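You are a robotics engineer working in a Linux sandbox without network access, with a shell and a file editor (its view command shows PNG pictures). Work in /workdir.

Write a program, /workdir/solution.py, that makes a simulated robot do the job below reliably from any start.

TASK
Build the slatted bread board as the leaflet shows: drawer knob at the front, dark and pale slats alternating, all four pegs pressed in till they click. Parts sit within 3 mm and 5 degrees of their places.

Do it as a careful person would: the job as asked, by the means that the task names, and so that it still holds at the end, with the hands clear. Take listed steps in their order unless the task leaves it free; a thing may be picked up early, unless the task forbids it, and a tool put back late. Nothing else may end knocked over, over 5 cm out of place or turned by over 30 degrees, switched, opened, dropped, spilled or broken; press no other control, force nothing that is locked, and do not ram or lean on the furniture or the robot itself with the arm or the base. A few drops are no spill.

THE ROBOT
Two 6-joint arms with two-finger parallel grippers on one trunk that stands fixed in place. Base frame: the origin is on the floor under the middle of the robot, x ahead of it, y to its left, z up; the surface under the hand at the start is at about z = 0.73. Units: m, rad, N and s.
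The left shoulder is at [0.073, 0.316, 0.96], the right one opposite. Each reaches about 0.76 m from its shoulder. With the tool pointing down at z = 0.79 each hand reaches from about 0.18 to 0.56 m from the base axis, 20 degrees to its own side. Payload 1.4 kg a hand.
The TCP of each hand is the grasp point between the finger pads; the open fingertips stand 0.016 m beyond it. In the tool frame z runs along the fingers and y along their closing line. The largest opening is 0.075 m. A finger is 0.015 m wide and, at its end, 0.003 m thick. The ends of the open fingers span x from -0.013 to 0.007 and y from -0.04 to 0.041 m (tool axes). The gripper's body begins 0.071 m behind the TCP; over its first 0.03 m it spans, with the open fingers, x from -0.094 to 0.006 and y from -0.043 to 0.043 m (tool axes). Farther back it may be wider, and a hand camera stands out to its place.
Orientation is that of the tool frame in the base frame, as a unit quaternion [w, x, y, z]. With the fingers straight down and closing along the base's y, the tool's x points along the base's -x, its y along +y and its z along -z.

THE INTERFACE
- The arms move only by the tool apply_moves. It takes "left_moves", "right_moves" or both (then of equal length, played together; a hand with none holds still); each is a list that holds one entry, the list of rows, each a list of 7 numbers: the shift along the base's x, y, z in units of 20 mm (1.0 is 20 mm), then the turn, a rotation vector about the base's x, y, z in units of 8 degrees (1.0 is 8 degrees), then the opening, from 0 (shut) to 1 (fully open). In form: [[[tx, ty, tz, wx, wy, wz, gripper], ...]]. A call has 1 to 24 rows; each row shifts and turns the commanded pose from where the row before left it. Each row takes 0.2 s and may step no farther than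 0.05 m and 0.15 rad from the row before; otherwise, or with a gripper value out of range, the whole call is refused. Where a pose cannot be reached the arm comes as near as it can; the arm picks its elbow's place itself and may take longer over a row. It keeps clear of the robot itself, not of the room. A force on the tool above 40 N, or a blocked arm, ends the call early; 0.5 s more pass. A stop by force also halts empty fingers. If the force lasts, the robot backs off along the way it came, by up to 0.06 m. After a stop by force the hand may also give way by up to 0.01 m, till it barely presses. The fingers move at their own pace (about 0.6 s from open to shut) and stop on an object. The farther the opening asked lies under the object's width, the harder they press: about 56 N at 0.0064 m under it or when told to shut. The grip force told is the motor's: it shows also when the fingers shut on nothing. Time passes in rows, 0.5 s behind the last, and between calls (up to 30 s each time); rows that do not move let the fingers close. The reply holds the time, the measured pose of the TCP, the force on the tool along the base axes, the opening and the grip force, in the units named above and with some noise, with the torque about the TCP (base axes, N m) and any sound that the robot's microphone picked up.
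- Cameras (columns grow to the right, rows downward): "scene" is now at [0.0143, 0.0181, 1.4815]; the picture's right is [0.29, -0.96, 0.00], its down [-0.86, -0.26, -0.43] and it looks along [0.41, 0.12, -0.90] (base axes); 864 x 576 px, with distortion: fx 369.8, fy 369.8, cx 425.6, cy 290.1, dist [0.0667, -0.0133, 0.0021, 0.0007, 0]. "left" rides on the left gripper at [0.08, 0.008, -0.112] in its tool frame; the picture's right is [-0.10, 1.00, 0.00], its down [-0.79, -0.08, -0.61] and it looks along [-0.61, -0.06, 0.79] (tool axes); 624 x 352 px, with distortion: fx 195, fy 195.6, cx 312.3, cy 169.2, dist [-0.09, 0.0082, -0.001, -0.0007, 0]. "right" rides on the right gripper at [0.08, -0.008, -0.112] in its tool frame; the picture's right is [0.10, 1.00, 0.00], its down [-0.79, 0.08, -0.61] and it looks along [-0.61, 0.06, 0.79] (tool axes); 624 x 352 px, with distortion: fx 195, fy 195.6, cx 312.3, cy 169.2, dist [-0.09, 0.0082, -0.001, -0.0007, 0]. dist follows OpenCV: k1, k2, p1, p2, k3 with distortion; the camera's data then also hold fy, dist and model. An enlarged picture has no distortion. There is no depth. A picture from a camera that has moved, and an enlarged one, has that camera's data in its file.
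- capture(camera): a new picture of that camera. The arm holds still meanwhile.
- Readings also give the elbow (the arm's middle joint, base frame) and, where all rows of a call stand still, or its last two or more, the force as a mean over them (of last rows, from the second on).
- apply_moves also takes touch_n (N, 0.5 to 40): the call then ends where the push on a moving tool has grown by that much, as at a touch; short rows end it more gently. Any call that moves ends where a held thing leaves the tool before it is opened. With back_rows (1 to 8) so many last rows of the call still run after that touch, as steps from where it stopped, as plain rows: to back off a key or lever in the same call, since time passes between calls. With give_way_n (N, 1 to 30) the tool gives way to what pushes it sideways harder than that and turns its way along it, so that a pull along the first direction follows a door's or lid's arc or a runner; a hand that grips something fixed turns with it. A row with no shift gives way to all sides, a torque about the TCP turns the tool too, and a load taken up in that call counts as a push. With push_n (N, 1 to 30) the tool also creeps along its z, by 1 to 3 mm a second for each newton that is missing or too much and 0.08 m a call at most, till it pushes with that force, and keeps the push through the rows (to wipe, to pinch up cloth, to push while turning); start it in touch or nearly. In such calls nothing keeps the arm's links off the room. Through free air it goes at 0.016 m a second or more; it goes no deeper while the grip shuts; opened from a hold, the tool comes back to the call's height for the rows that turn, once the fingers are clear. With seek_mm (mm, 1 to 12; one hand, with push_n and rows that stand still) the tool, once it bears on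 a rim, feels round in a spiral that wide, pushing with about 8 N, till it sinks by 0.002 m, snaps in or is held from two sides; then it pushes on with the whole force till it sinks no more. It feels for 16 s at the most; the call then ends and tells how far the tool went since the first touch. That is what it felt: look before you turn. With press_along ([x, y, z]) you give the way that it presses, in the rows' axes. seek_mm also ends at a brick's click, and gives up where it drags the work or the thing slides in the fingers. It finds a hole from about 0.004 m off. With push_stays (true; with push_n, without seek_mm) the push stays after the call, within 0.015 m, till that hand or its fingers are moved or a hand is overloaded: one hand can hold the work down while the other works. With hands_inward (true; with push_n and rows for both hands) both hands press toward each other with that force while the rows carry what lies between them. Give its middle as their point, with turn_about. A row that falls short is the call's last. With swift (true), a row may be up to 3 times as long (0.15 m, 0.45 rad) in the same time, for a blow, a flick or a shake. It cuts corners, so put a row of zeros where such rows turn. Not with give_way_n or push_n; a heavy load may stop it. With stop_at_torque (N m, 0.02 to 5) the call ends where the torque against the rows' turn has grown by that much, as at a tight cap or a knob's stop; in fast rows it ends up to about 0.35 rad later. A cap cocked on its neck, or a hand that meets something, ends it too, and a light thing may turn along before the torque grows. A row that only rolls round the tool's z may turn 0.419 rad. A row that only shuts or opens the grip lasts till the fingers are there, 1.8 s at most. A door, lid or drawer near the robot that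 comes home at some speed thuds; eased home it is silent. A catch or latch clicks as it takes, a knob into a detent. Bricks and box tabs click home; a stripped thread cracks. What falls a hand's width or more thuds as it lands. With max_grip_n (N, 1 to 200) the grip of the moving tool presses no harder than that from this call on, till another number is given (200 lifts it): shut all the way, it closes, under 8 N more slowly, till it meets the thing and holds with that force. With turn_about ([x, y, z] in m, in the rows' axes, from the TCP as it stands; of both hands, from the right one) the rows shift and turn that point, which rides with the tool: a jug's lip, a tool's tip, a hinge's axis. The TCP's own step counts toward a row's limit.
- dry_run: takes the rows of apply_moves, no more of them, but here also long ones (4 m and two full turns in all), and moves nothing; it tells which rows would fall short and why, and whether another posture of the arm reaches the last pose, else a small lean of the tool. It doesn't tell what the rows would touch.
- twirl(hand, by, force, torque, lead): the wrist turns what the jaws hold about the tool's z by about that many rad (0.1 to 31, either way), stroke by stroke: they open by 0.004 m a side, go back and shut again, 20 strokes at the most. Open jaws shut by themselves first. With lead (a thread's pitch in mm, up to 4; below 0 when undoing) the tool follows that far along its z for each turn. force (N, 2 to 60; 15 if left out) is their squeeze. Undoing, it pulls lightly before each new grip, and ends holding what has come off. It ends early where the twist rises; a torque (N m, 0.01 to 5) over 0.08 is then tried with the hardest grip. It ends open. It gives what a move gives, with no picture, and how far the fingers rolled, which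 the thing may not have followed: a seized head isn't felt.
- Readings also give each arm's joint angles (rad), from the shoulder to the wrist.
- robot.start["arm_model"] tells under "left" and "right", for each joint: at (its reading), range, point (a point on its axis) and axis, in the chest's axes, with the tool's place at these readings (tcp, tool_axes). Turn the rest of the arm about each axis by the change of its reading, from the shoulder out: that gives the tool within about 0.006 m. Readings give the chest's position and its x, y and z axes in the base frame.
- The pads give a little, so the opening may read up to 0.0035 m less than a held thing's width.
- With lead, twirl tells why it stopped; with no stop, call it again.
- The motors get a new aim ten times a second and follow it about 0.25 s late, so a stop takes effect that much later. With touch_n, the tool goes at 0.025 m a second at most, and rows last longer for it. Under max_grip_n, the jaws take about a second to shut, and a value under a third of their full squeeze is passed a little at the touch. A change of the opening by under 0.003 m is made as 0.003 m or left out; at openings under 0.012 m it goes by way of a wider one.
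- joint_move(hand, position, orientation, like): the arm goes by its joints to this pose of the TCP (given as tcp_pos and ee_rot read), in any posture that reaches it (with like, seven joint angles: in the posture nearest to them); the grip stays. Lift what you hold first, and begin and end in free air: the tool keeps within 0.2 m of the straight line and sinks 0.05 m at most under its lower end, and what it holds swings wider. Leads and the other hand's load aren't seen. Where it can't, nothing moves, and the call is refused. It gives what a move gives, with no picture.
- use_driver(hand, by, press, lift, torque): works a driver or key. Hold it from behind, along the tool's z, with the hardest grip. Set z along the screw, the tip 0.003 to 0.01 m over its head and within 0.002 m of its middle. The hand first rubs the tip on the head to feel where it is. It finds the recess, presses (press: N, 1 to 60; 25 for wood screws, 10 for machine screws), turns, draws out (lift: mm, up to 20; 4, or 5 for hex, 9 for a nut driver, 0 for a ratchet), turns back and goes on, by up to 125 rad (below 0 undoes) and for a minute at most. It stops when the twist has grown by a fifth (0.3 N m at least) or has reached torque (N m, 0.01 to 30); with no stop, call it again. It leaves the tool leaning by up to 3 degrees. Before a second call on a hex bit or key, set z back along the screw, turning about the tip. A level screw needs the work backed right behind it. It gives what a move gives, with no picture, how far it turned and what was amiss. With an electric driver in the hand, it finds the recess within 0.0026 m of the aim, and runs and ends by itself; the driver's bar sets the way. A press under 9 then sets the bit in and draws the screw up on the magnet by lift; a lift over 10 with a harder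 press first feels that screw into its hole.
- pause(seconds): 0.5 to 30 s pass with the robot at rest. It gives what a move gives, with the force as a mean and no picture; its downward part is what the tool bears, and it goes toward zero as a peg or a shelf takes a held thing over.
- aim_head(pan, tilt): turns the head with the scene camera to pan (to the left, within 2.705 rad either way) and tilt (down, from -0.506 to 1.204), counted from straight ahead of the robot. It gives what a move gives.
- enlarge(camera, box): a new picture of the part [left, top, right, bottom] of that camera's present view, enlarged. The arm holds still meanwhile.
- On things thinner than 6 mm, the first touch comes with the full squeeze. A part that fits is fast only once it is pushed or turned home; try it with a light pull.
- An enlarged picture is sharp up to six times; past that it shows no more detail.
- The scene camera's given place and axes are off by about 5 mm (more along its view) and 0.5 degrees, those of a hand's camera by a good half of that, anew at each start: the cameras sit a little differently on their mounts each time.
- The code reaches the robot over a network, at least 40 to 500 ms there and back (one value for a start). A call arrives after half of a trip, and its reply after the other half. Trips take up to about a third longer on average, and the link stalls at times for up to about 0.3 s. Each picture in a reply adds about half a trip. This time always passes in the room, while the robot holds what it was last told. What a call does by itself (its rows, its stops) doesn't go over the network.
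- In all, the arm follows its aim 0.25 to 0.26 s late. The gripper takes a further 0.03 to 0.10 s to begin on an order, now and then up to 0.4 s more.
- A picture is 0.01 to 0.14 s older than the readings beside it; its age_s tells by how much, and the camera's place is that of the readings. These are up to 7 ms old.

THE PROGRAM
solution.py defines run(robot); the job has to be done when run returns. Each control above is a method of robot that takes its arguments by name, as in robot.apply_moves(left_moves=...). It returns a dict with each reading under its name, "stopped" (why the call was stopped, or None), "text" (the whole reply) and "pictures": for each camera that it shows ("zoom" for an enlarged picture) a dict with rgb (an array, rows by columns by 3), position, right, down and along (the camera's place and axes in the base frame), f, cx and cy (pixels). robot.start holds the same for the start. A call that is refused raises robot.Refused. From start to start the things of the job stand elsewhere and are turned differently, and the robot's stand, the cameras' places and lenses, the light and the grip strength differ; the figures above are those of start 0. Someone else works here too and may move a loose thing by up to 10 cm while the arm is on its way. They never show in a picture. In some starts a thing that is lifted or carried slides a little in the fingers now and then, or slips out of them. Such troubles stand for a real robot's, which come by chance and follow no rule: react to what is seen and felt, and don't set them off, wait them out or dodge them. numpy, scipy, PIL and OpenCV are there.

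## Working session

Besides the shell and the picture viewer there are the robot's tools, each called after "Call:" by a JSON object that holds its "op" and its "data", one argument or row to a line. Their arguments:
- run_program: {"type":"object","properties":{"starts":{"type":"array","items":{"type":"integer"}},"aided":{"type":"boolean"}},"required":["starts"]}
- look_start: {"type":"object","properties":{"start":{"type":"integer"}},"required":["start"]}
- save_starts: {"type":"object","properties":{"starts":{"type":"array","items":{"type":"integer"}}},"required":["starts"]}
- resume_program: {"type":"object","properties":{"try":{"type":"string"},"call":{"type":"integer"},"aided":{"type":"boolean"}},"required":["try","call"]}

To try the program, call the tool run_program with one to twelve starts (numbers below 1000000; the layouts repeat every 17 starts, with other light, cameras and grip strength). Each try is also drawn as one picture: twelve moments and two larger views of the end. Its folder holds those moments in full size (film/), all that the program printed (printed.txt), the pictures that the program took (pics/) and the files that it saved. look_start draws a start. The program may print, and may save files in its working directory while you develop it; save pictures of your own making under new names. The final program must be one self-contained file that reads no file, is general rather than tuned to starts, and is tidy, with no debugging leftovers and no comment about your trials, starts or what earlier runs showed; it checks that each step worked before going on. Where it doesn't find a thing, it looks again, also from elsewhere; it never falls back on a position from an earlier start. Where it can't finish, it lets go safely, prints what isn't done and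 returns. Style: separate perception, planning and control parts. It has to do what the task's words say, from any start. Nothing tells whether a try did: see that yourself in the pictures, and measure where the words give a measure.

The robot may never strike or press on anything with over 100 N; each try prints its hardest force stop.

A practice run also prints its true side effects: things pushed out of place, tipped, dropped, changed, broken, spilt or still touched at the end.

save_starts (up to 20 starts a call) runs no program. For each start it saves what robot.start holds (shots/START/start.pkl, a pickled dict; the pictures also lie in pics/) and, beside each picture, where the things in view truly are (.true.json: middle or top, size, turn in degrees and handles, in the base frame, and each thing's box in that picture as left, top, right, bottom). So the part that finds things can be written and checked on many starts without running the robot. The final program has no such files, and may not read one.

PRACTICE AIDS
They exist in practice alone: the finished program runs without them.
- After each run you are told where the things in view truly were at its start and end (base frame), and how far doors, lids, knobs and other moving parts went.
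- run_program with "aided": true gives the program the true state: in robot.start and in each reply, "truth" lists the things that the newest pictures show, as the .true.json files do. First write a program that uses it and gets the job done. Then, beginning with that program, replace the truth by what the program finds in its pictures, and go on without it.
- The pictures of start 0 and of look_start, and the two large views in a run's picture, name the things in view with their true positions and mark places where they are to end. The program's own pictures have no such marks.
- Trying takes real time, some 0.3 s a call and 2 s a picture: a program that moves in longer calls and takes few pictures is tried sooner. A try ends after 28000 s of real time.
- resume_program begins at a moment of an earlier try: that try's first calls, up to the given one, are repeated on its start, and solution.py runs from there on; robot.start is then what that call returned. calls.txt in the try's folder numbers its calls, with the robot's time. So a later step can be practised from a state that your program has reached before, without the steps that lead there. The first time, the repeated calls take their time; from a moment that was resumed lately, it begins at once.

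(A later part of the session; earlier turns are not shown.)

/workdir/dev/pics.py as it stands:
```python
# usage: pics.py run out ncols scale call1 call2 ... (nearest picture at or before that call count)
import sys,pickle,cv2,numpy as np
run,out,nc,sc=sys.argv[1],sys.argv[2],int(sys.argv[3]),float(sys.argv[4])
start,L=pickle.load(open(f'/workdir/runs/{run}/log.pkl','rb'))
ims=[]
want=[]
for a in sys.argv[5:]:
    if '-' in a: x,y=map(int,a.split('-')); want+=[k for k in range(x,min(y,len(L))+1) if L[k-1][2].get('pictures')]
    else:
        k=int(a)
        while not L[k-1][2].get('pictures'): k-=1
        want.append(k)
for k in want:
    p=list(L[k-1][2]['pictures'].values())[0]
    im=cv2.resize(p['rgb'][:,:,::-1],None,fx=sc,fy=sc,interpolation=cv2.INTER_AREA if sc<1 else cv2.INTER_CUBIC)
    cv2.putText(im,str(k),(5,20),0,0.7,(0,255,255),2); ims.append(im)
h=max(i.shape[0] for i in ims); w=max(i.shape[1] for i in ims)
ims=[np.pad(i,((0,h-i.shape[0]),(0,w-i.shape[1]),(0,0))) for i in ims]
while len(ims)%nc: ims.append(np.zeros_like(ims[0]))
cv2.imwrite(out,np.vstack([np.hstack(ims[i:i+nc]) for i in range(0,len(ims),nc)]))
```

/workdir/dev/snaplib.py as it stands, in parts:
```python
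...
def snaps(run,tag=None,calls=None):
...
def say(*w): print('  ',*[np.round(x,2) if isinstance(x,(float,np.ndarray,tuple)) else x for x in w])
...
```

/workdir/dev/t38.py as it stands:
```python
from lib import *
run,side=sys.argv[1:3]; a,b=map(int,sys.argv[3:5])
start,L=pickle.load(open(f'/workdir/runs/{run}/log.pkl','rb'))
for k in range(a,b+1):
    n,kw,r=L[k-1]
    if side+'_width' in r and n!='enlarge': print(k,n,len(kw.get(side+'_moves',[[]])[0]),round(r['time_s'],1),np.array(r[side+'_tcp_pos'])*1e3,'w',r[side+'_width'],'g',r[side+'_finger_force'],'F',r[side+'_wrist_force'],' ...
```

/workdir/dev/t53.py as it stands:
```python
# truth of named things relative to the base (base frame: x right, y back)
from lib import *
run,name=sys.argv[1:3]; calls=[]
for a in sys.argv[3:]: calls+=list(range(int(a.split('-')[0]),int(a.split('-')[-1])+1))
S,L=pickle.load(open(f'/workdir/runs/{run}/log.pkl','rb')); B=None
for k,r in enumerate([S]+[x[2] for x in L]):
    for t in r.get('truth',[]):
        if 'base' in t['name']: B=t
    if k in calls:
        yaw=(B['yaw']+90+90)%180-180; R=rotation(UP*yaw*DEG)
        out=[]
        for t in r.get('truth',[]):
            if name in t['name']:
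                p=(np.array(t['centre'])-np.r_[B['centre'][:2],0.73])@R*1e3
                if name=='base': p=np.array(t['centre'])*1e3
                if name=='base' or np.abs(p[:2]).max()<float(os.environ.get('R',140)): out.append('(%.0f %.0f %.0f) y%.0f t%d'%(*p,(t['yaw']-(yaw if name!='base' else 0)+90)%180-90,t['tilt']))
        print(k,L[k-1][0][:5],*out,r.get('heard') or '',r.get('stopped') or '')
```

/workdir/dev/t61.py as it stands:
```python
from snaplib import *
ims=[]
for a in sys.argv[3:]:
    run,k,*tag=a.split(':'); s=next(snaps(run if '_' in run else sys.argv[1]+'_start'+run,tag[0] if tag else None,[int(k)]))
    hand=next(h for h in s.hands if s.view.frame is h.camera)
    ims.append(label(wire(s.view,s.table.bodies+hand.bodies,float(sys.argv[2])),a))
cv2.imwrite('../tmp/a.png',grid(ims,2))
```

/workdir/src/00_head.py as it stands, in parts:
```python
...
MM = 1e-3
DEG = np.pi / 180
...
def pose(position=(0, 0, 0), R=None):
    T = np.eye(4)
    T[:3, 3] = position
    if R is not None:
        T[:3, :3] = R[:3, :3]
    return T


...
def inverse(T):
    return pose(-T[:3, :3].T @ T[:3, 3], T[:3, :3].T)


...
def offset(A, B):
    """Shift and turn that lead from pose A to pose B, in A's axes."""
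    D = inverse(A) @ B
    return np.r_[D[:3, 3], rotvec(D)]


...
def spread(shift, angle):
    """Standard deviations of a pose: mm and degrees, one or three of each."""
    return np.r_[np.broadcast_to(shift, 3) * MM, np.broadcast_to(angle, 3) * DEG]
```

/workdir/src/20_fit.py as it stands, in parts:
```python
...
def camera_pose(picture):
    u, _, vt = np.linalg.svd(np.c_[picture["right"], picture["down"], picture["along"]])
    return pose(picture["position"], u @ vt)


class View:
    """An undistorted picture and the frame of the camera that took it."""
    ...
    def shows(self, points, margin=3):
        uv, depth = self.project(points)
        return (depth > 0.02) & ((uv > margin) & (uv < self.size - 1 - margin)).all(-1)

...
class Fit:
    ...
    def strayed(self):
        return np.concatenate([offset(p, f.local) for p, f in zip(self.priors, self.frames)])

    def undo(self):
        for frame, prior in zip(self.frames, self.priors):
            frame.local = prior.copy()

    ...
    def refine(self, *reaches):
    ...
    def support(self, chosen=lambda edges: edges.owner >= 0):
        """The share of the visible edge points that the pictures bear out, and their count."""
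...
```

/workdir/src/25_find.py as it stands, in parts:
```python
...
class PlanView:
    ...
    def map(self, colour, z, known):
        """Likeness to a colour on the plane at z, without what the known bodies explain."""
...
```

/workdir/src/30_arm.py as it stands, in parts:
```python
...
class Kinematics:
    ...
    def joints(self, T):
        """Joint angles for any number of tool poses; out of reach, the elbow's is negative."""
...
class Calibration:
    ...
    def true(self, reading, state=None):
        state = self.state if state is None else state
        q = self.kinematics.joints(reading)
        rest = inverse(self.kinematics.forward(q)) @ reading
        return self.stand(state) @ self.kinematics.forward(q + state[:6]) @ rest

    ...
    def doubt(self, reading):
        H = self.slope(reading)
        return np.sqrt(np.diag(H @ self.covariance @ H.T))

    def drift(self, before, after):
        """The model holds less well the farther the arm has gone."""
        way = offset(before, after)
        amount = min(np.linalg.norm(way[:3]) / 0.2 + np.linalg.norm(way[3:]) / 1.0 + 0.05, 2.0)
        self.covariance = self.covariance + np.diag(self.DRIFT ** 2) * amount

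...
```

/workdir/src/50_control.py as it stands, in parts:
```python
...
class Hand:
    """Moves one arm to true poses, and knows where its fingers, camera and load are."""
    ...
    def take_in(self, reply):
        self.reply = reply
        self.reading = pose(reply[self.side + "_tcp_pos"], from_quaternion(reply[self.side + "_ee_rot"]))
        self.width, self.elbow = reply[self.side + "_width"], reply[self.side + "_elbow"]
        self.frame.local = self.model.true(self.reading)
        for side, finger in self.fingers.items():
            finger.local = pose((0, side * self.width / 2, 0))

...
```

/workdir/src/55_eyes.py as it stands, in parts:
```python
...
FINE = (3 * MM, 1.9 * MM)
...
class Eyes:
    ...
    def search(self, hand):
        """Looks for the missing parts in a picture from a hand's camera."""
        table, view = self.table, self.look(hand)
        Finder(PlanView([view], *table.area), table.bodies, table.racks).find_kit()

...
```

```bash
cd /workdir/dev && cat ../src/20_fit.py | sed -n 1,343p
```

```text
# ---------------------------------------------------------------------------
# Perception: fitting edge models to pictures
# ---------------------------------------------------------------------------

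class Frame:
    """A pose that rides on a parent frame, or on the room if it has none."""

    def __init__(self, local, parent=None):
        self.local, self.parent = local.copy(), parent

    @property
    def T(self):
        return self.local if self.parent is None else self.parent.T @ self.local

    def put(self, T):
        self.local = T.copy() if self.parent is None else inverse(self.parent.T) @ T

    def ride_on(self, parent):
        T = self.T
        self.parent = parent
        self.put(T)

    def chain(self):
        return [self] + (self.parent.chain() if self.parent else [])


PROBE_GRID = np.array(list(itertools.product((0, 0.5, 1), np.linspace(0, 1, 7), (0, 1))))


class Body(Frame):
    """A thing with a shape. Only a trusted body serves to find other things' places."""

    def __init__(self, kind, local, parent=None, shape=None, trusted=True):
        super().__init__(local, parent)
        self.kind, self.trusted, self.misses = kind, trusted, 0
        self.shape = shape or SHAPES[kind]

    @property
    def corners(self):
        return carry(self.T, self.shape.corners)

    @property
    def probes(self):
        """A coarse grid of points through the body."""
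        low, high = self.shape.bounds
        return carry(self.T, low + (high - low) * PROBE_GRID)

    @property
    def centre(self):
        return carry(self.T, np.mean(self.shape.bounds, 0))


def camera_pose(picture):
    u, _, vt = np.linalg.svd(np.c_[picture["right"], picture["down"], picture["along"]])
    return pose(picture["position"], u @ vt)


class View:
    """An undistorted picture and the frame of the camera that took it."""

    def __init__(self, picture, frame):
        self.frame, self.rgb = frame, picture["rgb"]
        self.image = cv2.GaussianBlur(self.rgb.astype(np.float32), (0, 0), 0.7)
        self.f = float(picture["f"])
        self.middle = np.array([picture["cx"], picture["cy"]], float)
        self.size = np.array(self.rgb.shape[1::-1])

    def project(self, points):
        local = carry(inverse(self.frame.T), points)
        depth = local[..., 2]
        return local[..., :2] / np.maximum(depth, 1e-3)[..., None] * self.f + self.middle, depth

    def shows(self, points, margin=3):
        uv, depth = self.project(points)
        return (depth > 0.02) & ((uv > margin) & (uv < self.size - 1 - margin)).all(-1)

    def rays(self, uv):
        """Directions through pixels, scaled to unit depth."""
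        return np.c_[(uv - self.middle) / self.f, np.ones(len(uv))] @ self.frame.T[:3, :3].T

    def sample(self, uv):
        uv = uv.astype(np.float32)
        return cv2.remap(self.image, uv[..., 0], uv[..., 1], cv2.INTER_LINEAR,
                         borderMode=cv2.BORDER_REPLICATE)


def cast(origin, rays, bodies):
    """Depth, shaded colour and body number (-1: table) that each ray meets first."""
    depth = np.where(rays[:, 2] < -1e-3, (TABLE_Z - origin[2]) / np.minimum(rays[:, 2], -1e-3), 9.0)
    colour = np.tile(np.array(COLOURS["table"], float), (len(rays), 1))
    owner = np.full(len(rays), -1)
    for number, body in enumerate(bodies):
        T = body.T
        start, local = (origin - T[:3, 3]) @ T[:3, :3], rays @ T[:3, :3]
        reciprocal = 1 / np.where(np.abs(local) < 1e-9, 1e-9, local)

        def through(low, high, among):
            a, b = (low - start) * reciprocal[among], (high - start) * reciprocal[among]
            enter, leave = np.minimum(a, b).max(1), np.maximum(a, b).min(1)
            return among[(enter <= leave) & (leave > 0) & (enter < depth[among])]

        near = through(*body.shape.bounds, np.arange(len(rays)))
        for planes, albedo, low, high in body.shape.solids if len(near) else ():
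            some = through(low, high, near)
            if not len(some):
                continue
            slope = local[some] @ planes[:, :3].T
            slope[np.abs(slope) < 1e-9] = 1e-9
            t = -(planes[:, :3] @ start + planes[:, 3]) / slope
            entries = np.where(slope < 0, t, -np.inf)
            enter, leave = entries.max(1), np.where(slope > 0, t, np.inf).min(1)
            hit = (enter <= leave) & (enter > 0) & (enter < depth[some])
            rise = planes[entries.argmax(1)[hit], :3] @ T[2, :3]
            some = some[hit]
            depth[some], owner[some] = enter[hit], number
            colour[some] = albedo * (0.62 + 0.38 * rise)[:, None]
    return depth, colour, owner


def outline_points(view, body, gap):
    """Points about gap pixels apart on all edges of a body, with tangents, in its frame."""
    shape, to_camera = body.shape, inverse(view.frame.T) @ body.T
    eye = inverse(to_camera)[:3, 3]
    lines = list(shape.lines)
    for foot, top, radius in shape.tubes:
        axis = unit(top - foot)
        toward = (eye - foot) - axis * ((eye - foot) @ axis)
        sine = radius / max(np.linalg.norm(toward), 1e-6)
        for side in (-1, 1) if sine < 0.9 else ():
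            out = unit(toward) * sine + side * np.sqrt(1 - sine ** 2) * np.cross(axis, unit(toward))
            lines.append((foot + out * radius, top + out * radius))
    points, tangents = [], []
    if lines:
        ends = np.array(lines)
        seen = carry(to_camera, ends)
        scale = view.f / np.maximum(seen[..., 2].mean(1), 0.08)
        along = ends[:, 1] - ends[:, 0]
        counts = np.clip(np.linalg.norm(along, axis=1) * scale / gap, 1, 60).astype(int)
        line = np.repeat(np.arange(len(lines)), counts)
        part = (np.concatenate([np.arange(n) for n in counts]) + 0.5) / counts[line]
        points.append(ends[line, 0] + part[:, None] * along[line])
        tangents.append(unit(along)[line])
    for centre, across, radius in shape.rings:
        size = radius * view.f / max(carry(to_camera, centre)[2], 0.05)
        if size > 2.5:
            count = int(np.clip(9 * size / gap, 8, 28))
            a = np.arange(count) * 2 * np.pi / count
            points.append(centre + radius * np.c_[np.cos(a), np.sin(a)] @ across.T)
            tangents.append(np.c_[-np.sin(a), np.cos(a)] @ across.T)
    if not points:
        return np.zeros((0, 3)), np.zeros((0, 3))
    return np.vstack(points), np.vstack(tangents)


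CONTRAST = np.array([[0.33, 0.34, 0.33], [1.1, 0.0, -1.1], [-0.8, 1.6, -0.8]])
RECESS_SHADE = 0.3


class Edges:
    """The model edges that a view should show, and how strong an edge the
    picture has at each distance up to reach pixels from them."""

    def __init__(self, view, bodies, measured, reach, gap):
        self.view, self.reach, self.bodies = view, reach, bodies
        local, heading, world, ahead, owner = [], [], [], [], []
        for body in measured:
            points, tangents = outline_points(view, body, gap)
            local.append(points)
            heading.append(tangents)
            world.append(carry(body.T, points))
            ahead.append(carry(body.T, points + 1e-4 * tangents))
            owner.append(np.full(len(points), bodies.index(body)))
        local, heading, world, ahead, owner = map(np.concatenate, (local, heading, world, ahead, owner))
        uv, depth = view.project(world)
        along = view.project(ahead)[0] - uv
        steep = np.linalg.norm(along, axis=1) < 0.25e-4 * view.f / np.maximum(depth, 1e-3)
        keep = view.shows(world) & ~steep
        local, heading, owner, uv, depth = (x[keep] for x in (local, heading, owner, uv, depth))
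        normal = unit(along[keep]) @ np.array([[0.0, 1.0], [-1.0, 0.0]])

        sides = np.vstack([uv + k * normal for k in (-2.2, -0.5, 0.5, 2.2)])
        met, colour, met_owner = cast(view.frame.T[:3, 3], view.rays(sides), bodies)
        met, met_owner = met.reshape(4, -1), met_owner.reshape(4, -1)
        shade = np.log(colour + 12).reshape(4, -1, 3) @ CONTRAST.T
        built = np.array([b.kind != "mat" for b in bodies] + [False])[met_owner]
        shade[..., 0] -= RECESS_SHADE * (built & (met > depth + 5 * MM))
        step, wide_step = shade[2] - shade[1], shade[3] - shade[0]
        slack = 0.7 * MM + 3 * depth / view.f
        on_it = ((met_owner[1:3] == owner) & (np.abs(met[1:3] - depth) < 3 * slack)).any(0)
        hiding = np.array([b.kind == "robot" for b in bodies] + [False])[met_owner].any(0)
        keep = (on_it & (met[1:3].min(0) > depth - 3 * slack) & ~hiding
                & (np.linalg.norm(step, axis=1) > 0.1)
                & (np.linalg.norm(wide_step - step, axis=1) < 0.6 * np.linalg.norm(step, axis=1)))
        self.local, self.heading, self.owner = local[keep], heading[keep], owner[keep]
        self.uv, self.normal, self.depth = uv[keep], normal[keep], depth[keep]
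        self.noise = np.hypot(0.5, 0.2 * MM * view.f / self.depth)
        self.strength = self._profiles(step[keep])

    def _profiles(self, step):
        if not len(step):
            return np.zeros((0, 2 * self.reach + 1))
        distances = np.arange(-self.reach - 3, self.reach + 4)
        rgb = self.view.sample(self.uv[:, None] + distances[:, None] * self.normal[:, None])
        change = np.gradient(rgb, axis=1) / (gaussian_filter1d(rgb, 4, axis=1) + 12) @ CONTRAST.T
        wanted = unit(step * (0.7, 1, 1))
        agreeing = np.einsum("ntc,nc->nt", change, wanted)
        purity = agreeing / (np.linalg.norm(change, axis=2) + 1e-6)
        size = np.minimum(np.linalg.norm(step, axis=1), 0.8)[:, None]
        strength = np.maximum(agreeing, 0) * np.clip(purity / 0.6, 0, 1) / (0.2 * size)
        return strength[:, 3:-3]

    def peaks(self, count=4):
        """Distances and weights of the strongest edges across each model point."""
        s = self.strength
        before, here, after = s[:, :-2], s[:, 1:-1], s[:, 2:]
        height = np.where((here > before) & (here >= after) & (here > 0.15), here, 0)
        best = np.argsort(-height, axis=1)[:, :count]
        before, here, after, height = (np.take_along_axis(x, best, 1)
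                                       for x in (before, here, after, height))
        fine = 0.5 * (after - before) / np.maximum(2 * here - before - after, 1e-6)
        return best + 1 - self.reach + np.clip(fine, -0.5, 0.5), np.tanh(1.5 * height)

    def linearise(self, frames):
        """How far the points have moved across their edges, and the derivative by the frames."""
        poses = np.array([b.T for b in self.bodies])[self.owner]
        world = np.einsum("nij,nj->ni", poses[:, :3, :3], self.local) + poses[:, :3, 3]
        uv, depth = self.view.project(world)
        moved = ((uv - self.uv) * self.normal).sum(1)
        slope = np.c_[self.normal * self.view.f, -((uv - self.view.middle) * self.normal).sum(1)]
        slope = (slope / np.maximum(depth, 0.02)[:, None]) @ self.view.frame.T[:3, :3].T
        jacobian = np.zeros((len(world), 6 * len(frames)))
        for k, frame in enumerate(frames):
            sign = np.array([frame in b.chain() for b in self.bodies], float)[self.owner]
            sign -= frame in self.view.frame.chain()
            some = np.flatnonzero(sign)
            T, pull = frame.T, slope[some] * sign[some, None]
            jacobian[some, 6 * k:6 * k + 3] = pull @ T[:3, :3]
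            jacobian[some, 6 * k + 3:6 * k + 6] = np.cross(world[some] - T[:3, 3], pull) @ T[:3, :3]
        return moved, jacobian


class Fit:
    """Moves the free frames till the bodies' edges lie on those of the pictures.

    free maps each frame to the spread of its present pose, which is its prior.
    """

    def __init__(self, views, bodies, free, measured=None):
        self.views, self.bodies, self.frames = views, list(bodies), list(free)
        self.measured = list(measured or [b for b in bodies if b.trusted])
        self.priors = [f.local.copy() for f in self.frames]
        self.sigma = np.concatenate([free[f] for f in self.frames] or [[]])
        self.covariance = np.diag(self.sigma ** 2)
        self.edges = []

    def measure(self, reach, gap):
        """reach is the search distance in metres at the depth of the measured bodies."""
        self.edges = []
        for view in self.views:
            shown = [b for b in self.measured if view.shows(b.probes).any()]
            if shown:
                depth = max(np.median([view.project(b.centre)[1] for b in shown]), 0.1)
                pixels = int(np.clip(reach * view.f / depth, 5, 70))
                self.edges.append(Edges(view, self.bodies, shown, pixels, gap))

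    def apply(self, change):
        for frame, six in zip(self.frames, change.reshape(-1, 6)):
            frame.local = frame.local @ nudge(six)

    def strayed(self):
        return np.concatenate([offset(p, f.local) for p, f in zip(self.priors, self.frames)])

    def undo(self):
        for frame, prior in zip(self.frames, self.priors):
            frame.local = prior.copy()

    def search(self, reach, tries=1500):
        """Tries poses drawn from the priors, narrowing down on the best."""
        self.measure(reach, 16)
        random = np.random.default_rng(0)
        jacobians = [e.linearise(self.frames)[1].astype(np.float32) for e in self.edges]
        start = self.strayed()
        draws = random.normal(size=(tries, len(self.sigma))) * self.sigma - start
        draws[0] = 0
        for blur in (0.12, 0.07, 0.04, 0.02):
            score = -0.5 * (((draws + start) / self.sigma) ** 2).sum(1)
            for e, jacobian in zip(self.edges, jacobians):
                width = max(blur * e.reach, 1.0)
                soft = gaussian_filter1d(np.tanh(1.5 * e.strength), width, axis=1, mode="constant")
                soft = np.pad(np.tanh(soft * (0.6 + 0.8 * width)), ((0, 0), (1, 1)))
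                at = np.rint(jacobian @ draws.T.astype(np.float32)).astype(int) + e.reach + 1
                score += np.take_along_axis(soft, np.clip(at, 0, 2 * e.reach + 2), 1).sum(0)
            best = draws[np.argsort(-score)[:tries // 40]]
            parents = best[random.integers(len(best), size=(3, tries))]
            draws = (parents[0] + 0.5 * (parents[1] - parents[2])
                     + random.normal(size=draws.shape) * self.sigma * blur)
            draws[:len(best)] = best
        self.apply(best[0])
        return self

    def refine(self, *reaches):
        for reach in reaches:
            self.measure(reach, 7 if reach < 2 * MM else 12)
            peaks = [e.peaks() for e in self.edges]
            for narrowing in (0.6, 0.45, 0.3, 0.2, 0.12, 0.08):
                normal = np.diag(self.sigma ** -2.0)
                pull = -self.strayed() / self.sigma ** 2
                for e, (distance, weight) in zip(self.edges, peaks):
                    moved, jacobian = e.linearise(self.frames)
                    width = np.maximum(narrowing * e.reach, 1.6 * e.noise)[:, None]
                    miss = distance - moved[:, None]
                    like = weight * np.exp(-0.5 * (miss / width) ** 2)
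                    total = like.sum(1)
                    miss = (like * miss).sum(1) / np.maximum(total, 1e-9)
                    weighted = jacobian.T * (total / (total + 0.25) / (2.5 * e.noise) ** 2)
                    normal += weighted @ jacobian
                    pull += weighted @ miss
                self.covariance = np.linalg.inv(normal)
                self.apply(self.covariance @ pull)
        return self

    def support(self, chosen=lambda edges: edges.owner >= 0):
        """The share of the visible edge points that the pictures bear out, and their count."""
        good = count = 0
        for e in self.edges:
            distance, weight = e.peaks()
            miss = np.abs(distance - e.linearise([])[0][:, None])
            found = ((miss < 2.2 * e.noise[:, None]) & (weight > 0.3)).any(1)[chosen(e)]
            good, count = good + found.sum(), count + len(found)
        return good / max(count, 1), count

    def quality(self, part):
        """The support for one part; a bar's ends have to be right as well as its sides."""
        share, count = self.support()
        if part.kind not in ("base", "peg"):
            axis = 0 if part.kind == "drawer" else 1
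            end = part.shape.bounds[1][axis] - 20 * MM
            ends, seen = self.support(
                lambda e: (np.abs(e.local[:, axis]) > end) & (np.abs(e.heading[:, axis]) < 0.7))
            share = min(share, ends + 0.15) if seen > 2 else share
        return share if count >= 10 else 0.0
```

```bash
cd /workdir/dev && sleep 420; ls ../snaps | grep 012
```

```text
012_start34.pkl
012_start35.pkl
012_start36.pkl
012_start37.pkl
012_start38.pkl
012_start39.pkl
012_start41.pkl
012_start43.pkl
012_start44.pkl
012_start47.pkl
```

```bash
cd /workdir/dev && python t61.py 012 1.3 43:494:find_part 43:508:find_part 37:550:find_part 39:481:find_part && echo ok
```

```text
ok
```

View /workdir/tmp/a.png

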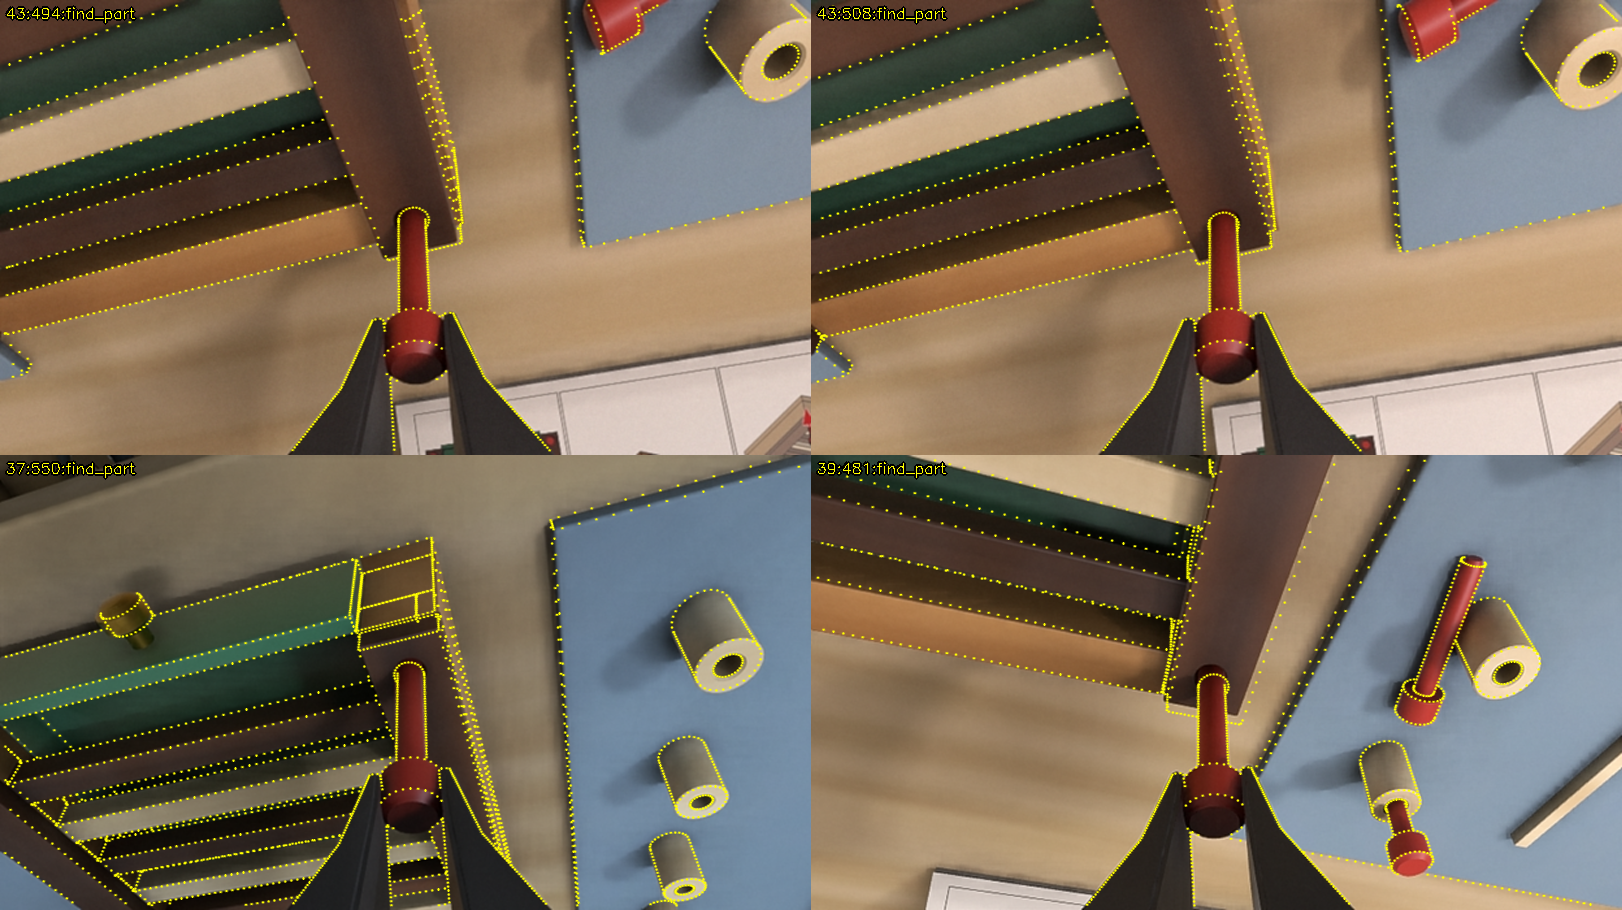

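```bash
cd /workdir/dev && awk '$1>=556' ../runs/012_start39/notes.txt | grep -vE "seen base|check|board" | cut -c1-170 | sed 's/  */ /g' | head -90; python t53.py 012_start39 peg 560 564 566 567 570 640 645 654 666 689
```

```text
558 827 felt [1.1 0.7 8.6]
559 827 gate 14.00 [1.7 0.5 8.5]
563 833 depth 0.71 [-87.9 -98.1 32. ]
565 838 depth 0.88 [87.5 98. 30.6]
565 838 depth 0.93 [-87.7 97.4 32.6]
565 838 depth 0.77 [ 88.6 -97.1 29.4]
565 838 depth 0.74 [-88.8 -98.3 31. ]
567 843 look? 0.19 645 [-1.6 9.8 -4.4 -0.2 0.1 -0.4]
567 843 look? 0.42 641 [ 3. 8.4 -21.8 -1.6 -4.1 -0.1]
567 843 SETBACK the right camera doesn't show what it should
573 848 depth 0.93 [87.3 97.2 31.8]
573 848 depth 0.93 [-87.8 99. 29.9]
573 848 depth 0.82 [ 87.7 -99.1 35.5]
573 848 depth 0.75 [-88.5 -99.5 35.3]
575 856 look? 0.14 733 [-1.9 10. 0.5 0.8 0.6 -0.3]
579 861 look? 0.25 759 [ -0.8 -10.4 1.9 -0.8 -0.1 -0. ]
579 861 look? 0.50 801 [-5.5 -9.6 14.6 0.1 2.2 -0.4]
582 866 press right [ 0. 475.7 268.1 19.2 0. -0. ]
584 869 look? 0.48 802 [-1.4 -0.8 1.4 0.2 1.1 0.1]
584 869 look? 0.48 805 [-1.5 -0.8 1.5 0.2 1.1 0.1]
584 869 pressing 12 felt [ -1.2 -0.4 -13.7] seen [ 1. -2.5 -16.5] aside [0. 0.] [1.4 0.7 0.3]
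586 871 look? 0.48 849 [-1.4 -1.1 1.4 0.1 1.1 0.2]
586 871 look? 0.50 850 [-1.5 -1. 1.8 0.1 1.1 0.2]
586 871 pressing 17 felt [-10.7 -1.7 -23.2] seen [ -8.1 -4.3 -25.2] aside [-1.5 3.7] [-3.2 -2.8 0.5]
596 891 press left [ 0. 448. 248.8 1.3 -0. -0. ]
598 894 pressing 12 felt [-0.6 0.8 1.6] seen [-0.9 0.6 1.9] aside [0. 0.] [ 1.2 -1. 5.9]
600 896 pressing 17 felt [-1.7 2. -1.1] seen [-1.9 1.4 -0. ] aside [ 1.4 -0.9] [ 2.2 -1. 11.7]
602 898 pressing 20 felt [-1.5 0.9 -8.4] seen [-1. 1.4 -7.3] aside [ 4.3 -3.1] [-2.3 1. 7.5]
604 900 pressing 20 felt [ -1.7 -0.8 -18.3] seen [ -1.3 0.5 -17.4] aside [ 5.8 -5.2] [-4.1 1. 7.7]
605 902 SOUND snap
612 914 press left [ 0. 430.2 245.1 1.1 -0. -0. ]
614 918 pressing 12 felt [ 0.9 -0.6 3.7] seen [ 1.1 -0.7 3.4] aside [0. 0.] [2.1 0. 4.9]
616 920 pressing 17 felt [-0.5 1.8 0.3] seen [-0.1 0.9 1.3] aside [-1.6 1. ] [ 1.5 -1.9 13.9]
618 921 pressing 20 felt [-1. 1.5 -6.8] seen [ 0. 0.5 -5.4] aside [-1.5 -0.4] [0.9 0.7 8.9]
620 923 pressing 20 felt [ -1. 1.8 -15.1] seen [ 0.4 0.8 -14.3] aside [-1.6 -1.2] [0.2 2.6 8.6]
621 925 SOUND snap
629 940 press left [ 0. 288.4 216.5 0.2 -0. 0. ]
631 943 pressing 12 felt [ 0.2 -0.6 2. ] seen [-0.2 0.5 2.3] aside [0. 0.] [-0.4 1.1 4.9]
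633 944 pressing 17 felt [ 0.3 1.5 -0.8] seen [-0.5 1.8 0.1] aside [ 0.4 -0.8] [-1.1 1.8 12.1]
635 946 pressing 20 felt [-1.1 0.4 -5.9] seen [-1. 1.5 -5.8] aside [ 1.2 -3.5] [-0.2 0. 9. ]
637 948 pressing 20 felt [ -1.1 0. -12.8] seen [ -0.9 1.1 -11.9] aside [ 2.7 -5.7] [0.4 1. 8.5]
639 950 pressing 22 felt [ -0.7 -0.4 -18.8] seen [ -0.4 0.8 -17.9] aside [ 4. -7.4] [0.5 0.9 8.8]
640 952 SOUND snap
645 961 depth 0.85 [89. 98. 28.3]
645 961 depth 0.88 [-87.7 97.3 8.4]
645 961 depth 0.91 [ 87.6 -99.5 11. ]
645 961 depth 0.91 [-88. -97.7 7.3]
645 961 SETBACK a peg didn't click
649 961 depth 0.88 [88.9 99.5 25.5]
649 961 depth 0.92 [-87.9 96.5 10. ]
649 961 depth 0.95 [ 87.5 -99.3 11.2]
649 961 depth 0.95 [-88.2 -97.7 7.4]
654 974 look? 0.43 511 [-6.3 2.6 4.7 -0.4 0.3 -0.9]
654 974 look? 0.44 520 [-7.2 3.9 5.9 -0. 0.7 -1.2]
654 974 SETBACK the right camera doesn't show what it should
660 979 depth 0.89 [88.5 98.2 28.5]
660 979 depth 0.90 [-88.1 98.1 7.1]
660 979 depth 0.95 [ 87.6 -99.3 11.3]
660 979 depth 0.95 [ -87.3 -100.5 15.7]
666 991 look? 0.27 673 [ 1.6 -3.3 -0.6 -0.5 0.5 -0.2]
666 991 look? 0.35 598 [-9. -0.1 -1.2 -0.9 0.9 -0.6]
666 991 SETBACK the right camera doesn't show what it should
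672 996 depth 0.89 [88.2 97.5 29.9]
672 996 depth 0.90 [-88. 98.1 7.1]
672 996 depth 0.95 [ 87.9 -98.6 9.3]
672 996 depth 0.95 [ -87.4 -100.4 15.8]
678 1009 look? 0.13 844 [-0.1 -3.1 2.1 0.6 0.4 0.1]
678 1009 look? 0.50 844 [ 3.7 -10.6 15.1 -0.9 2.8 0.4]
681 1014 press right [ 0. 480.7 267.9 17.9 -0. -0. ]
683 1017 look? 0.47 837 [-1.9 0.4 5.2 -0.8 1.9 -0.5]
683 1017 look? 0.47 860 [-2.3 0. 5.4 -0.9 2.2 -0.6]
683 1017 pressing 12 felt [ 1. -0.7 -13.8] seen [ 3.1 1.8 -18.6] aside [0. 0.] [-1.2 0.7 0.5]
685 1020 look? 0.48 834 [-2.2 -0.1 5.4 -0.8 1.9 -0.4]
685 1020 pressing 17 felt [-12.8 -7.5 -26.3] seen [-32.6 -9.4 -31.1] aside [-4.7 -2.7] [1.6 0.6 0.1]
689 1028 depth 0.82 [88.5 98.4 28.9]
689 1028 depth 0.88 [-87.7 97.3 8.5]
689 1028 depth 0.91 [ 88.2 -97.9 7.2]
689 1028 depth 0.91 [-87.6 -98.4 9.4]
689 1028 SETBACK a peg didn't click
560 apply (87 96 65) y87 t3 (-88 98 62) y-31 t0  
564 apply (87 96 65) y87 t3 (-88 98 62) y-31 t0  
566 apply (87 96 65) y87 t3 (-88 98 62) y-31 t0  
567 enlar (87 96 65) y87 t3 (-88 98 62) y-31 t0  
570 enlar (87 96 65) y87 t3 (-88 98 62) y-31 t0  
640 apply (88 97 62) y84 t2 (-88 98 38) y-30 t0 snap 
645 enlar (88 97 62) y84 t2 (-87 98 38) y-30 t0  
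654 enlar (88 97 62) y84 t1 (-87 98 38) y-30 t0  
666 enlar (88 97 61) y85 t1 (-87 98 38) y-30 t0  
689 enlar (88 98 61) y86 t0 (-88 98 38) y-30 t0  
```

```bash
cd /workdir/dev && python pics.py 012_start39 ../tmp/a.png 3 0.85 567 575 576 577 579 581 584 586 654; python t38.py 012_start39 right 565 587
```

```text
566 apply_moves 14 843.1 [506.5 -72.6 857.8] w 0.0 g 38.1 F [5.2, 2.4, 0.8] T [-0.01, 0.03, -0.01]  
568 apply_moves 1 844.8 [511.  -72.6 860.6] w 0.0 g 37.3 F [0.4, -0.5, -0.9] T [-0.01, 0.0, -0.03]  
569 apply_moves 14 848.4 [ 329.9 -298.5 1160.3] w 0.0 g 37.2 F [-1.0, 0.7, -1.6] T [-0.05, 0.0, -0.03]  
574 apply_moves 14 856.5 [507.3 -69.  860.4] w 0.0 g 37.0 F [2.2, 1.0, 1.6] T [0.01, 0.07, 0.04]  
576 apply_moves 5 859.4 [497.3 -73.9 836.5] w 0.0 g 37.6 F [2.0, 0.7, 6.0] T [0.01, -0.01, -0.04]  
577 apply_moves 1 860.4 [497.1 -74.  836. ] w 0.0 g 37.8 F [0.9, 0.7, 7.3] T [0.01, -0.05, -0.01]  
578 apply_moves 1 861.3 [497.3 -74.  836.1] w 0.0 g 37.5 F [0.5, 0.0, 8.0] T [0.04, -0.01, -0.03]  
580 apply_moves 3 863.8 [483.3 -71.7 833.9] w 0.0 g 38.0 F [-2.3, -0.3, -1.1] T [-0.02, 0.0, -0.03]  
581 apply_moves 1 864.7 [481.4 -71.7 835.6] w 0.0 g 37.3 F [0.5, -0.1, -0.8] T [-0.05, -0.05, 0.01]  
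582 apply_moves 1 865.6 [482.3 -71.  837.3] w 0.0 g 37.5 F [1.1, -0.2, -0.7] T [-0.01, -0.05, 0.0]  
583 apply_moves 12 868.8 [482.  -71.  819.3] w 0.0 g 37.7 F [1.4, 0.7, 0.3] T [-0.01, 0.02, -0.01]  
585 apply_moves 4 871.2 [472.8 -72.1 810.7] w 0.0 g 37.5 F [-3.2, -2.8, 0.5] T [-0.02, 0.01, 0.0]  
587 apply_moves 1 873.1 [472.7 -71.7 810.5] w 0.0 g 37.2 F [3.0, 0.3, 0.2] T [-0.02, -0.03, -0.02]  
```

View /workdir/tmp/a.png

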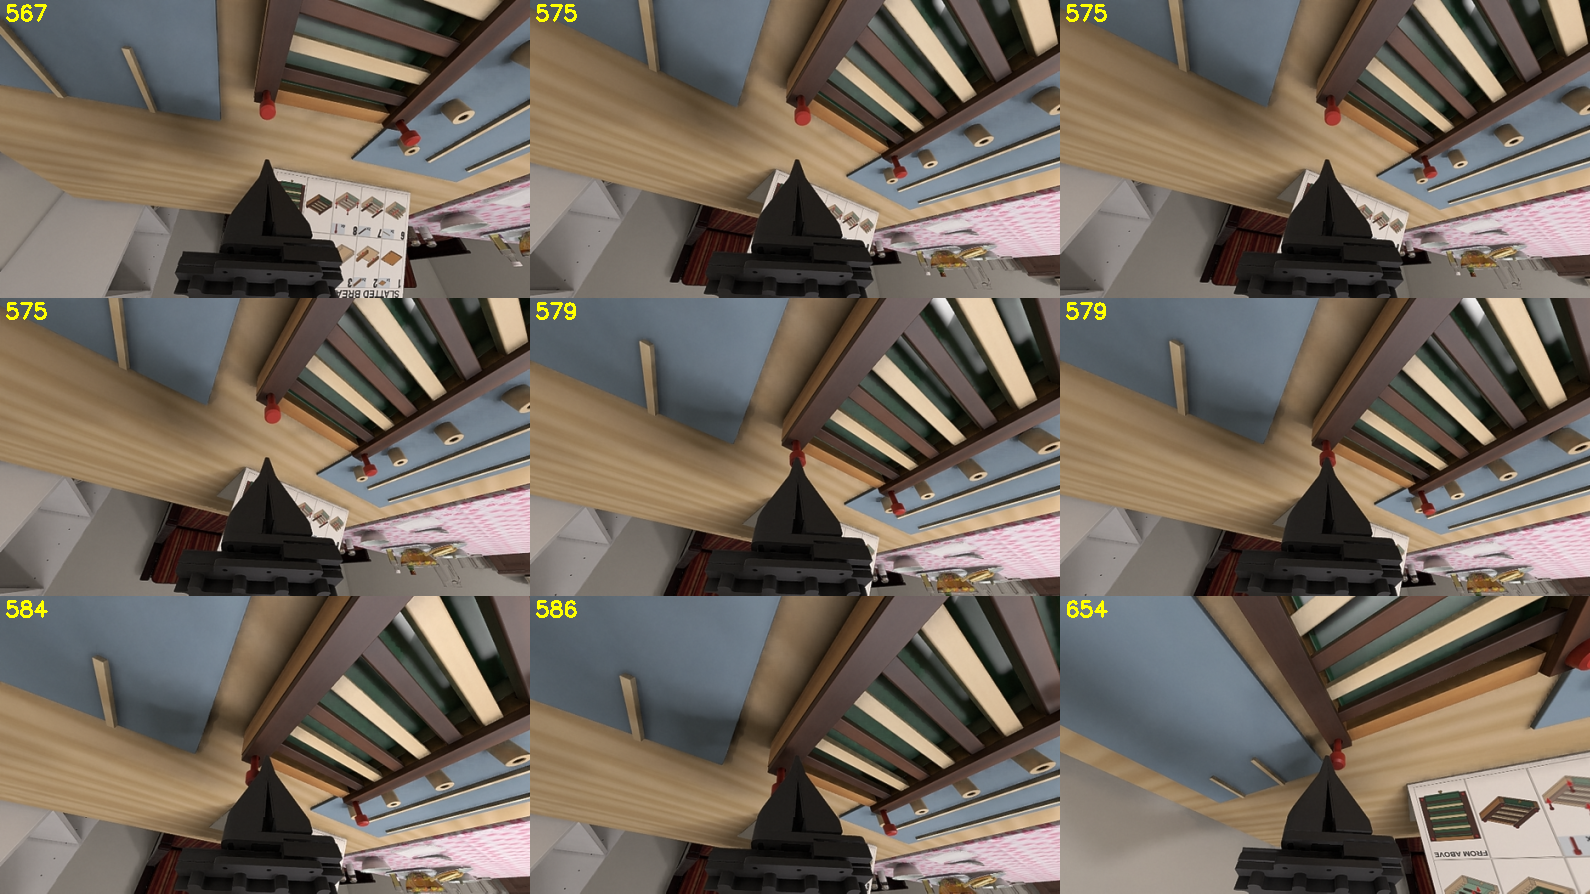

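```bash
cd /workdir/dev && grep -E "MOVE|DRAG" ../runs/012_start39/notes.txt | awk '{printf "%s:%s ",$1,($0~/ right [0-9]/)?"R":"L"}'; echo; cat > t67.py <<'E'
from snaplib import *
import sys
run='012_start39'
S,L=pickle.load(open(f'/workdir/runs/{run}/log.pkl','rb'))
s=[x for x in snaps(run,'route') if x.k<=566][-1]
h=s.hands[1]
for k in (567,575,579,654):
    pic=L[k-1][2]['pictures']['zoom']
    reading=camera_pose(pic)@inverse(h.mount); h.model.drift(h.seen_at,reading); h.seen_at=reading
    h.frame.local=h.model.true(reading); view=View(pic,h.camera)
    for side,f in h.fingers.items(): f.local=pose()
    anchors=[b for b in s.table.bodies if b.trusted and view.shows(b.probes).any()]
    say(k,'doubt',h.model.doubt(reading)/spread(1,1),'q',h.model.kinematics.joints(reading))
    for d,reach,n in ((spread(8,2),40,3000),(spread(14,4),60,6000),(spread(20,5),80,10000)):
        fit=s.eyes.fit(h,view,{h.frame:d},anchors)
        r=fit.search(reach*MM,n).search(20*MM,1500).refine(8*MM,4*MM,*FINE).support()
        say(r,fit.strayed()/spread(1,1)); fit.undo()
say(h.model.state[:6]/DEG,h.model.state[6:]/spread(1,1))
h=s.hands[0];say(h.model.state[:6]/DEG,h.model.state[6:]/spread(1,1))
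E
python t67.py
```

```text
11:R 32:R 55:R 80:L 106:L 142:R 177:L 202:L 224:L 247:L 291:L 314:L 336:L 373:R 394:R 419:L 462:L 491:L 518:L 532:L 
   567 doubt [1.44 1.43 1.45 0.19 0.21 0.2 ] q [0.47 1.09 0.39 1.5  0.08 0.3 ]
   [  0.89 614.  ] [-20.84   6.32 -16.06  -1.32  -4.64   0.21]
   [  0.89 614.  ] [-20.82   6.33 -16.08  -1.31  -4.65   0.21]
   [  0.89 614.  ] [-20.82   6.33 -16.08  -1.31  -4.64   0.21]
   575 doubt [1.61 1.57 1.61 0.21 0.23 0.22] q [ 0.47  1.09  0.39  1.47 -0.01 -0.03]
   [  0.84 762.  ] [-15.09  -0.58 -10.81   0.31  -3.83  -0.05]
   [  0.84 760.  ] [-15.08  -0.57 -10.83   0.32  -3.84  -0.05]
   [  0.84 760.  ] [-15.08  -0.57 -10.83   0.32  -3.84  -0.05]
   579 doubt [1.68 1.63 1.68 0.22 0.25 0.23] q [ 0.48  1.07  0.52  1.41 -0.01 -0.03]
   [  0.82 869.  ] [ 0.79  0.32  0.03  0.19 -0.87 -0.07]
   [  0.83 869.  ] [ 0.79  0.32  0.03  0.19 -0.87 -0.07]
   [  0.83 869.  ] [ 0.79  0.32  0.03  0.19 -0.87 -0.07]
   654 doubt [1.97 2.01 2.06 0.28 0.27 0.28] q [0.47 1.11 0.46 1.55 0.22 1.  ]
   [  0.9 611. ] [ 1.74  0.52  0.54  0.01 -0.06 -0.11]
   [  0.9 611. ] [ 1.74  0.52  0.53  0.01 -0.06 -0.11]
   [  0.9 611. ] [ 1.74  0.52  0.53  0.01 -0.06 -0.11]
   [ 0.24  0.64 -0.33 -3.87 -0.44 -0.89] [-17.24  -3.03   7.06   0.18  -0.93  -0.18]
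   [ 0.03  0.17  1.04 -2.24 -1.64 -1.4 ] [-3.61 -0.8   5.89 -0.11 -0.69 -0.08]
```

```bash
cd /workdir/dev && cat > t68.py <<'E'
from lib import *
run,side=sys.argv[1:3]; a,b=map(int,sys.argv[3:5])
S,L=pickle.load(open(f'/workdir/runs/{run}/log.pkl','rb'))
class R: start=S
h=Hand(R,side)
for k in range(a,b+1):
    n,kw,r=L[k-1]
    if n=='apply_moves' and side+'_moves' in kw:
        h.take_in(r); print(k,np.round(r[side+'_joint angles'],2),np.round(h.model.kinematics.joints(h.reading),2),np.round(r[side+'_elbow'],3),r[side+'_wrist_force'])
    elif n=='enlarge' and kw['camera']==side:
        p=r['pictures']['zoom']; print(k,'   pic',p.get('age_s'),np.round(offset(h.reading,camera_pose(p)@inverse(h.mount))/spread(1,1),1))
E
python t68.py 012_start39 right 565 587; python t68.py 012_start39 right 650 655
```

```text
566 [0.47 1.09 0.   0.64 1.26 1.65 0.3 ] [0.47 1.09 0.4  1.5  0.08 0.3 ] [ 0.29 -0.18  1.08] [5.2, 2.4, 0.8]
567    pic 0.024 [-2.4 -1.  -1.6 -0.1 -0.5  0.1]
568 [0.47 1.09 0.   0.64 1.24 1.65 0.3 ] [0.47 1.09 0.4  1.48 0.08 0.3 ] [ 0.29 -0.19  1.08] [0.4, -0.5, -0.9]
569 [ 0.01 -0.5   0.    1.7   1.    1.58  0.01] [ 0.01 -0.5   1.46  1.23  0.01  0.01] [-0.05 -0.3   1.19] [-1.0, 0.7, -1.6]
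574 [ 0.48  1.08  0.    0.64  1.24  1.56 -0.03] [ 0.47  1.08  0.4   1.48 -0.01 -0.03] [ 0.28 -0.18  1.08] [2.2, 1.0, 1.6]
575    pic 0.045 [-2.8 -0.4  0.3 -0.  -0.6 -0.1]
576 [ 0.48  1.04  0.    0.82  1.13  1.56 -0.03] [ 0.48  1.04  0.59  1.36 -0.01 -0.03] [ 0.28 -0.19  1.09] [2.0, 0.7, 6.0]
577 [ 0.48  1.05  0.    0.81  1.14  1.56 -0.03] [ 0.48  1.05  0.57  1.38 -0.01 -0.03] [ 0.28 -0.19  1.09] [0.9, 0.7, 7.3]
578 [ 0.48  1.07  0.    0.77  1.17  1.56 -0.03] [ 0.48  1.07  0.53  1.41 -0.01 -0.03] [ 0.28 -0.18  1.09] [0.5, 0.0, 8.0]
579    pic 0.026 [-1.  -0.5  0.1  0.  -0.1 -0. ]
580 [ 0.49  0.98  0.    0.96  1.06  1.57 -0.01] [ 0.49  0.98  0.71  1.3  -0.   -0.01] [ 0.27 -0.19  1.11] [-2.3, -0.3, -1.1]
581 [ 0.5   0.97  0.    0.95  1.08  1.57 -0.01] [ 0.5   0.97  0.71  1.32 -0.   -0.01] [ 0.27 -0.19  1.11] [0.5, -0.1, -0.8]
582 [ 0.5   0.97  0.    0.96  1.07  1.57 -0.01] [ 0.5   0.97  0.72  1.31 -0.   -0.01] [ 0.27 -0.19  1.11] [1.1, -0.2, -0.7]
583 [ 0.5   0.98  0.    1.01  1.    1.57 -0.01] [ 0.5   0.98  0.77  1.24 -0.01 -0.01] [ 0.27 -0.19  1.11] [1.4, 0.7, 0.3]
584    pic 0.04 [-0.7 -0.5  0.2 -0.   0.  -0. ]
585 [0.5  0.99 0.   1.02 1.01 1.56 0.  ] [ 0.5   0.99  0.78  1.25 -0.01  0.  ] [ 0.27 -0.18  1.1 ] [-3.2, -2.8, 0.5]
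586    pic 0.054 [-0.9 -0.4 -0.3  0.  -0.1 -0. ]
587 [0.5  0.99 0.   1.03 1.01 1.55 0.  ] [ 0.5   0.99  0.79  1.25 -0.02  0.  ] [ 0.27 -0.18  1.11] [3.0, 0.3, 0.2]
650 [0.48 1.08 0.   0.68 1.37 1.79 1.  ] [0.48 1.08 0.44 1.61 0.22 1.  ] [ 0.28 -0.18  1.08] [6.0, 2.8, 1.2]
651    pic 0.039 [-1.2  1.3 -0.4 -0.3 -0.3  0.2]
652 [0.47 1.1  0.   0.7  1.31 1.79 1.  ] [0.47 1.1  0.46 1.55 0.22 0.99] [ 0.29 -0.18  1.08] [-1.7, -0.4, -0.4]
653 [0.48 1.11 0.   0.7  1.31 1.79 1.  ] [0.47 1.11 0.46 1.55 0.22 1.  ] [ 0.29 -0.18  1.08] [-1.2, 0.1, 0.2]
654    pic 0.025 [-0.  -0.6  0.1  0.1 -0.  -0. ]
655 [0.48 1.11 0.   0.7  1.31 1.79 1.  ] [0.47 1.11 0.46 1.55 0.22 1.  ] [ 0.29 -0.18  1.08] [-0.2, -1.3, 0.0]
```

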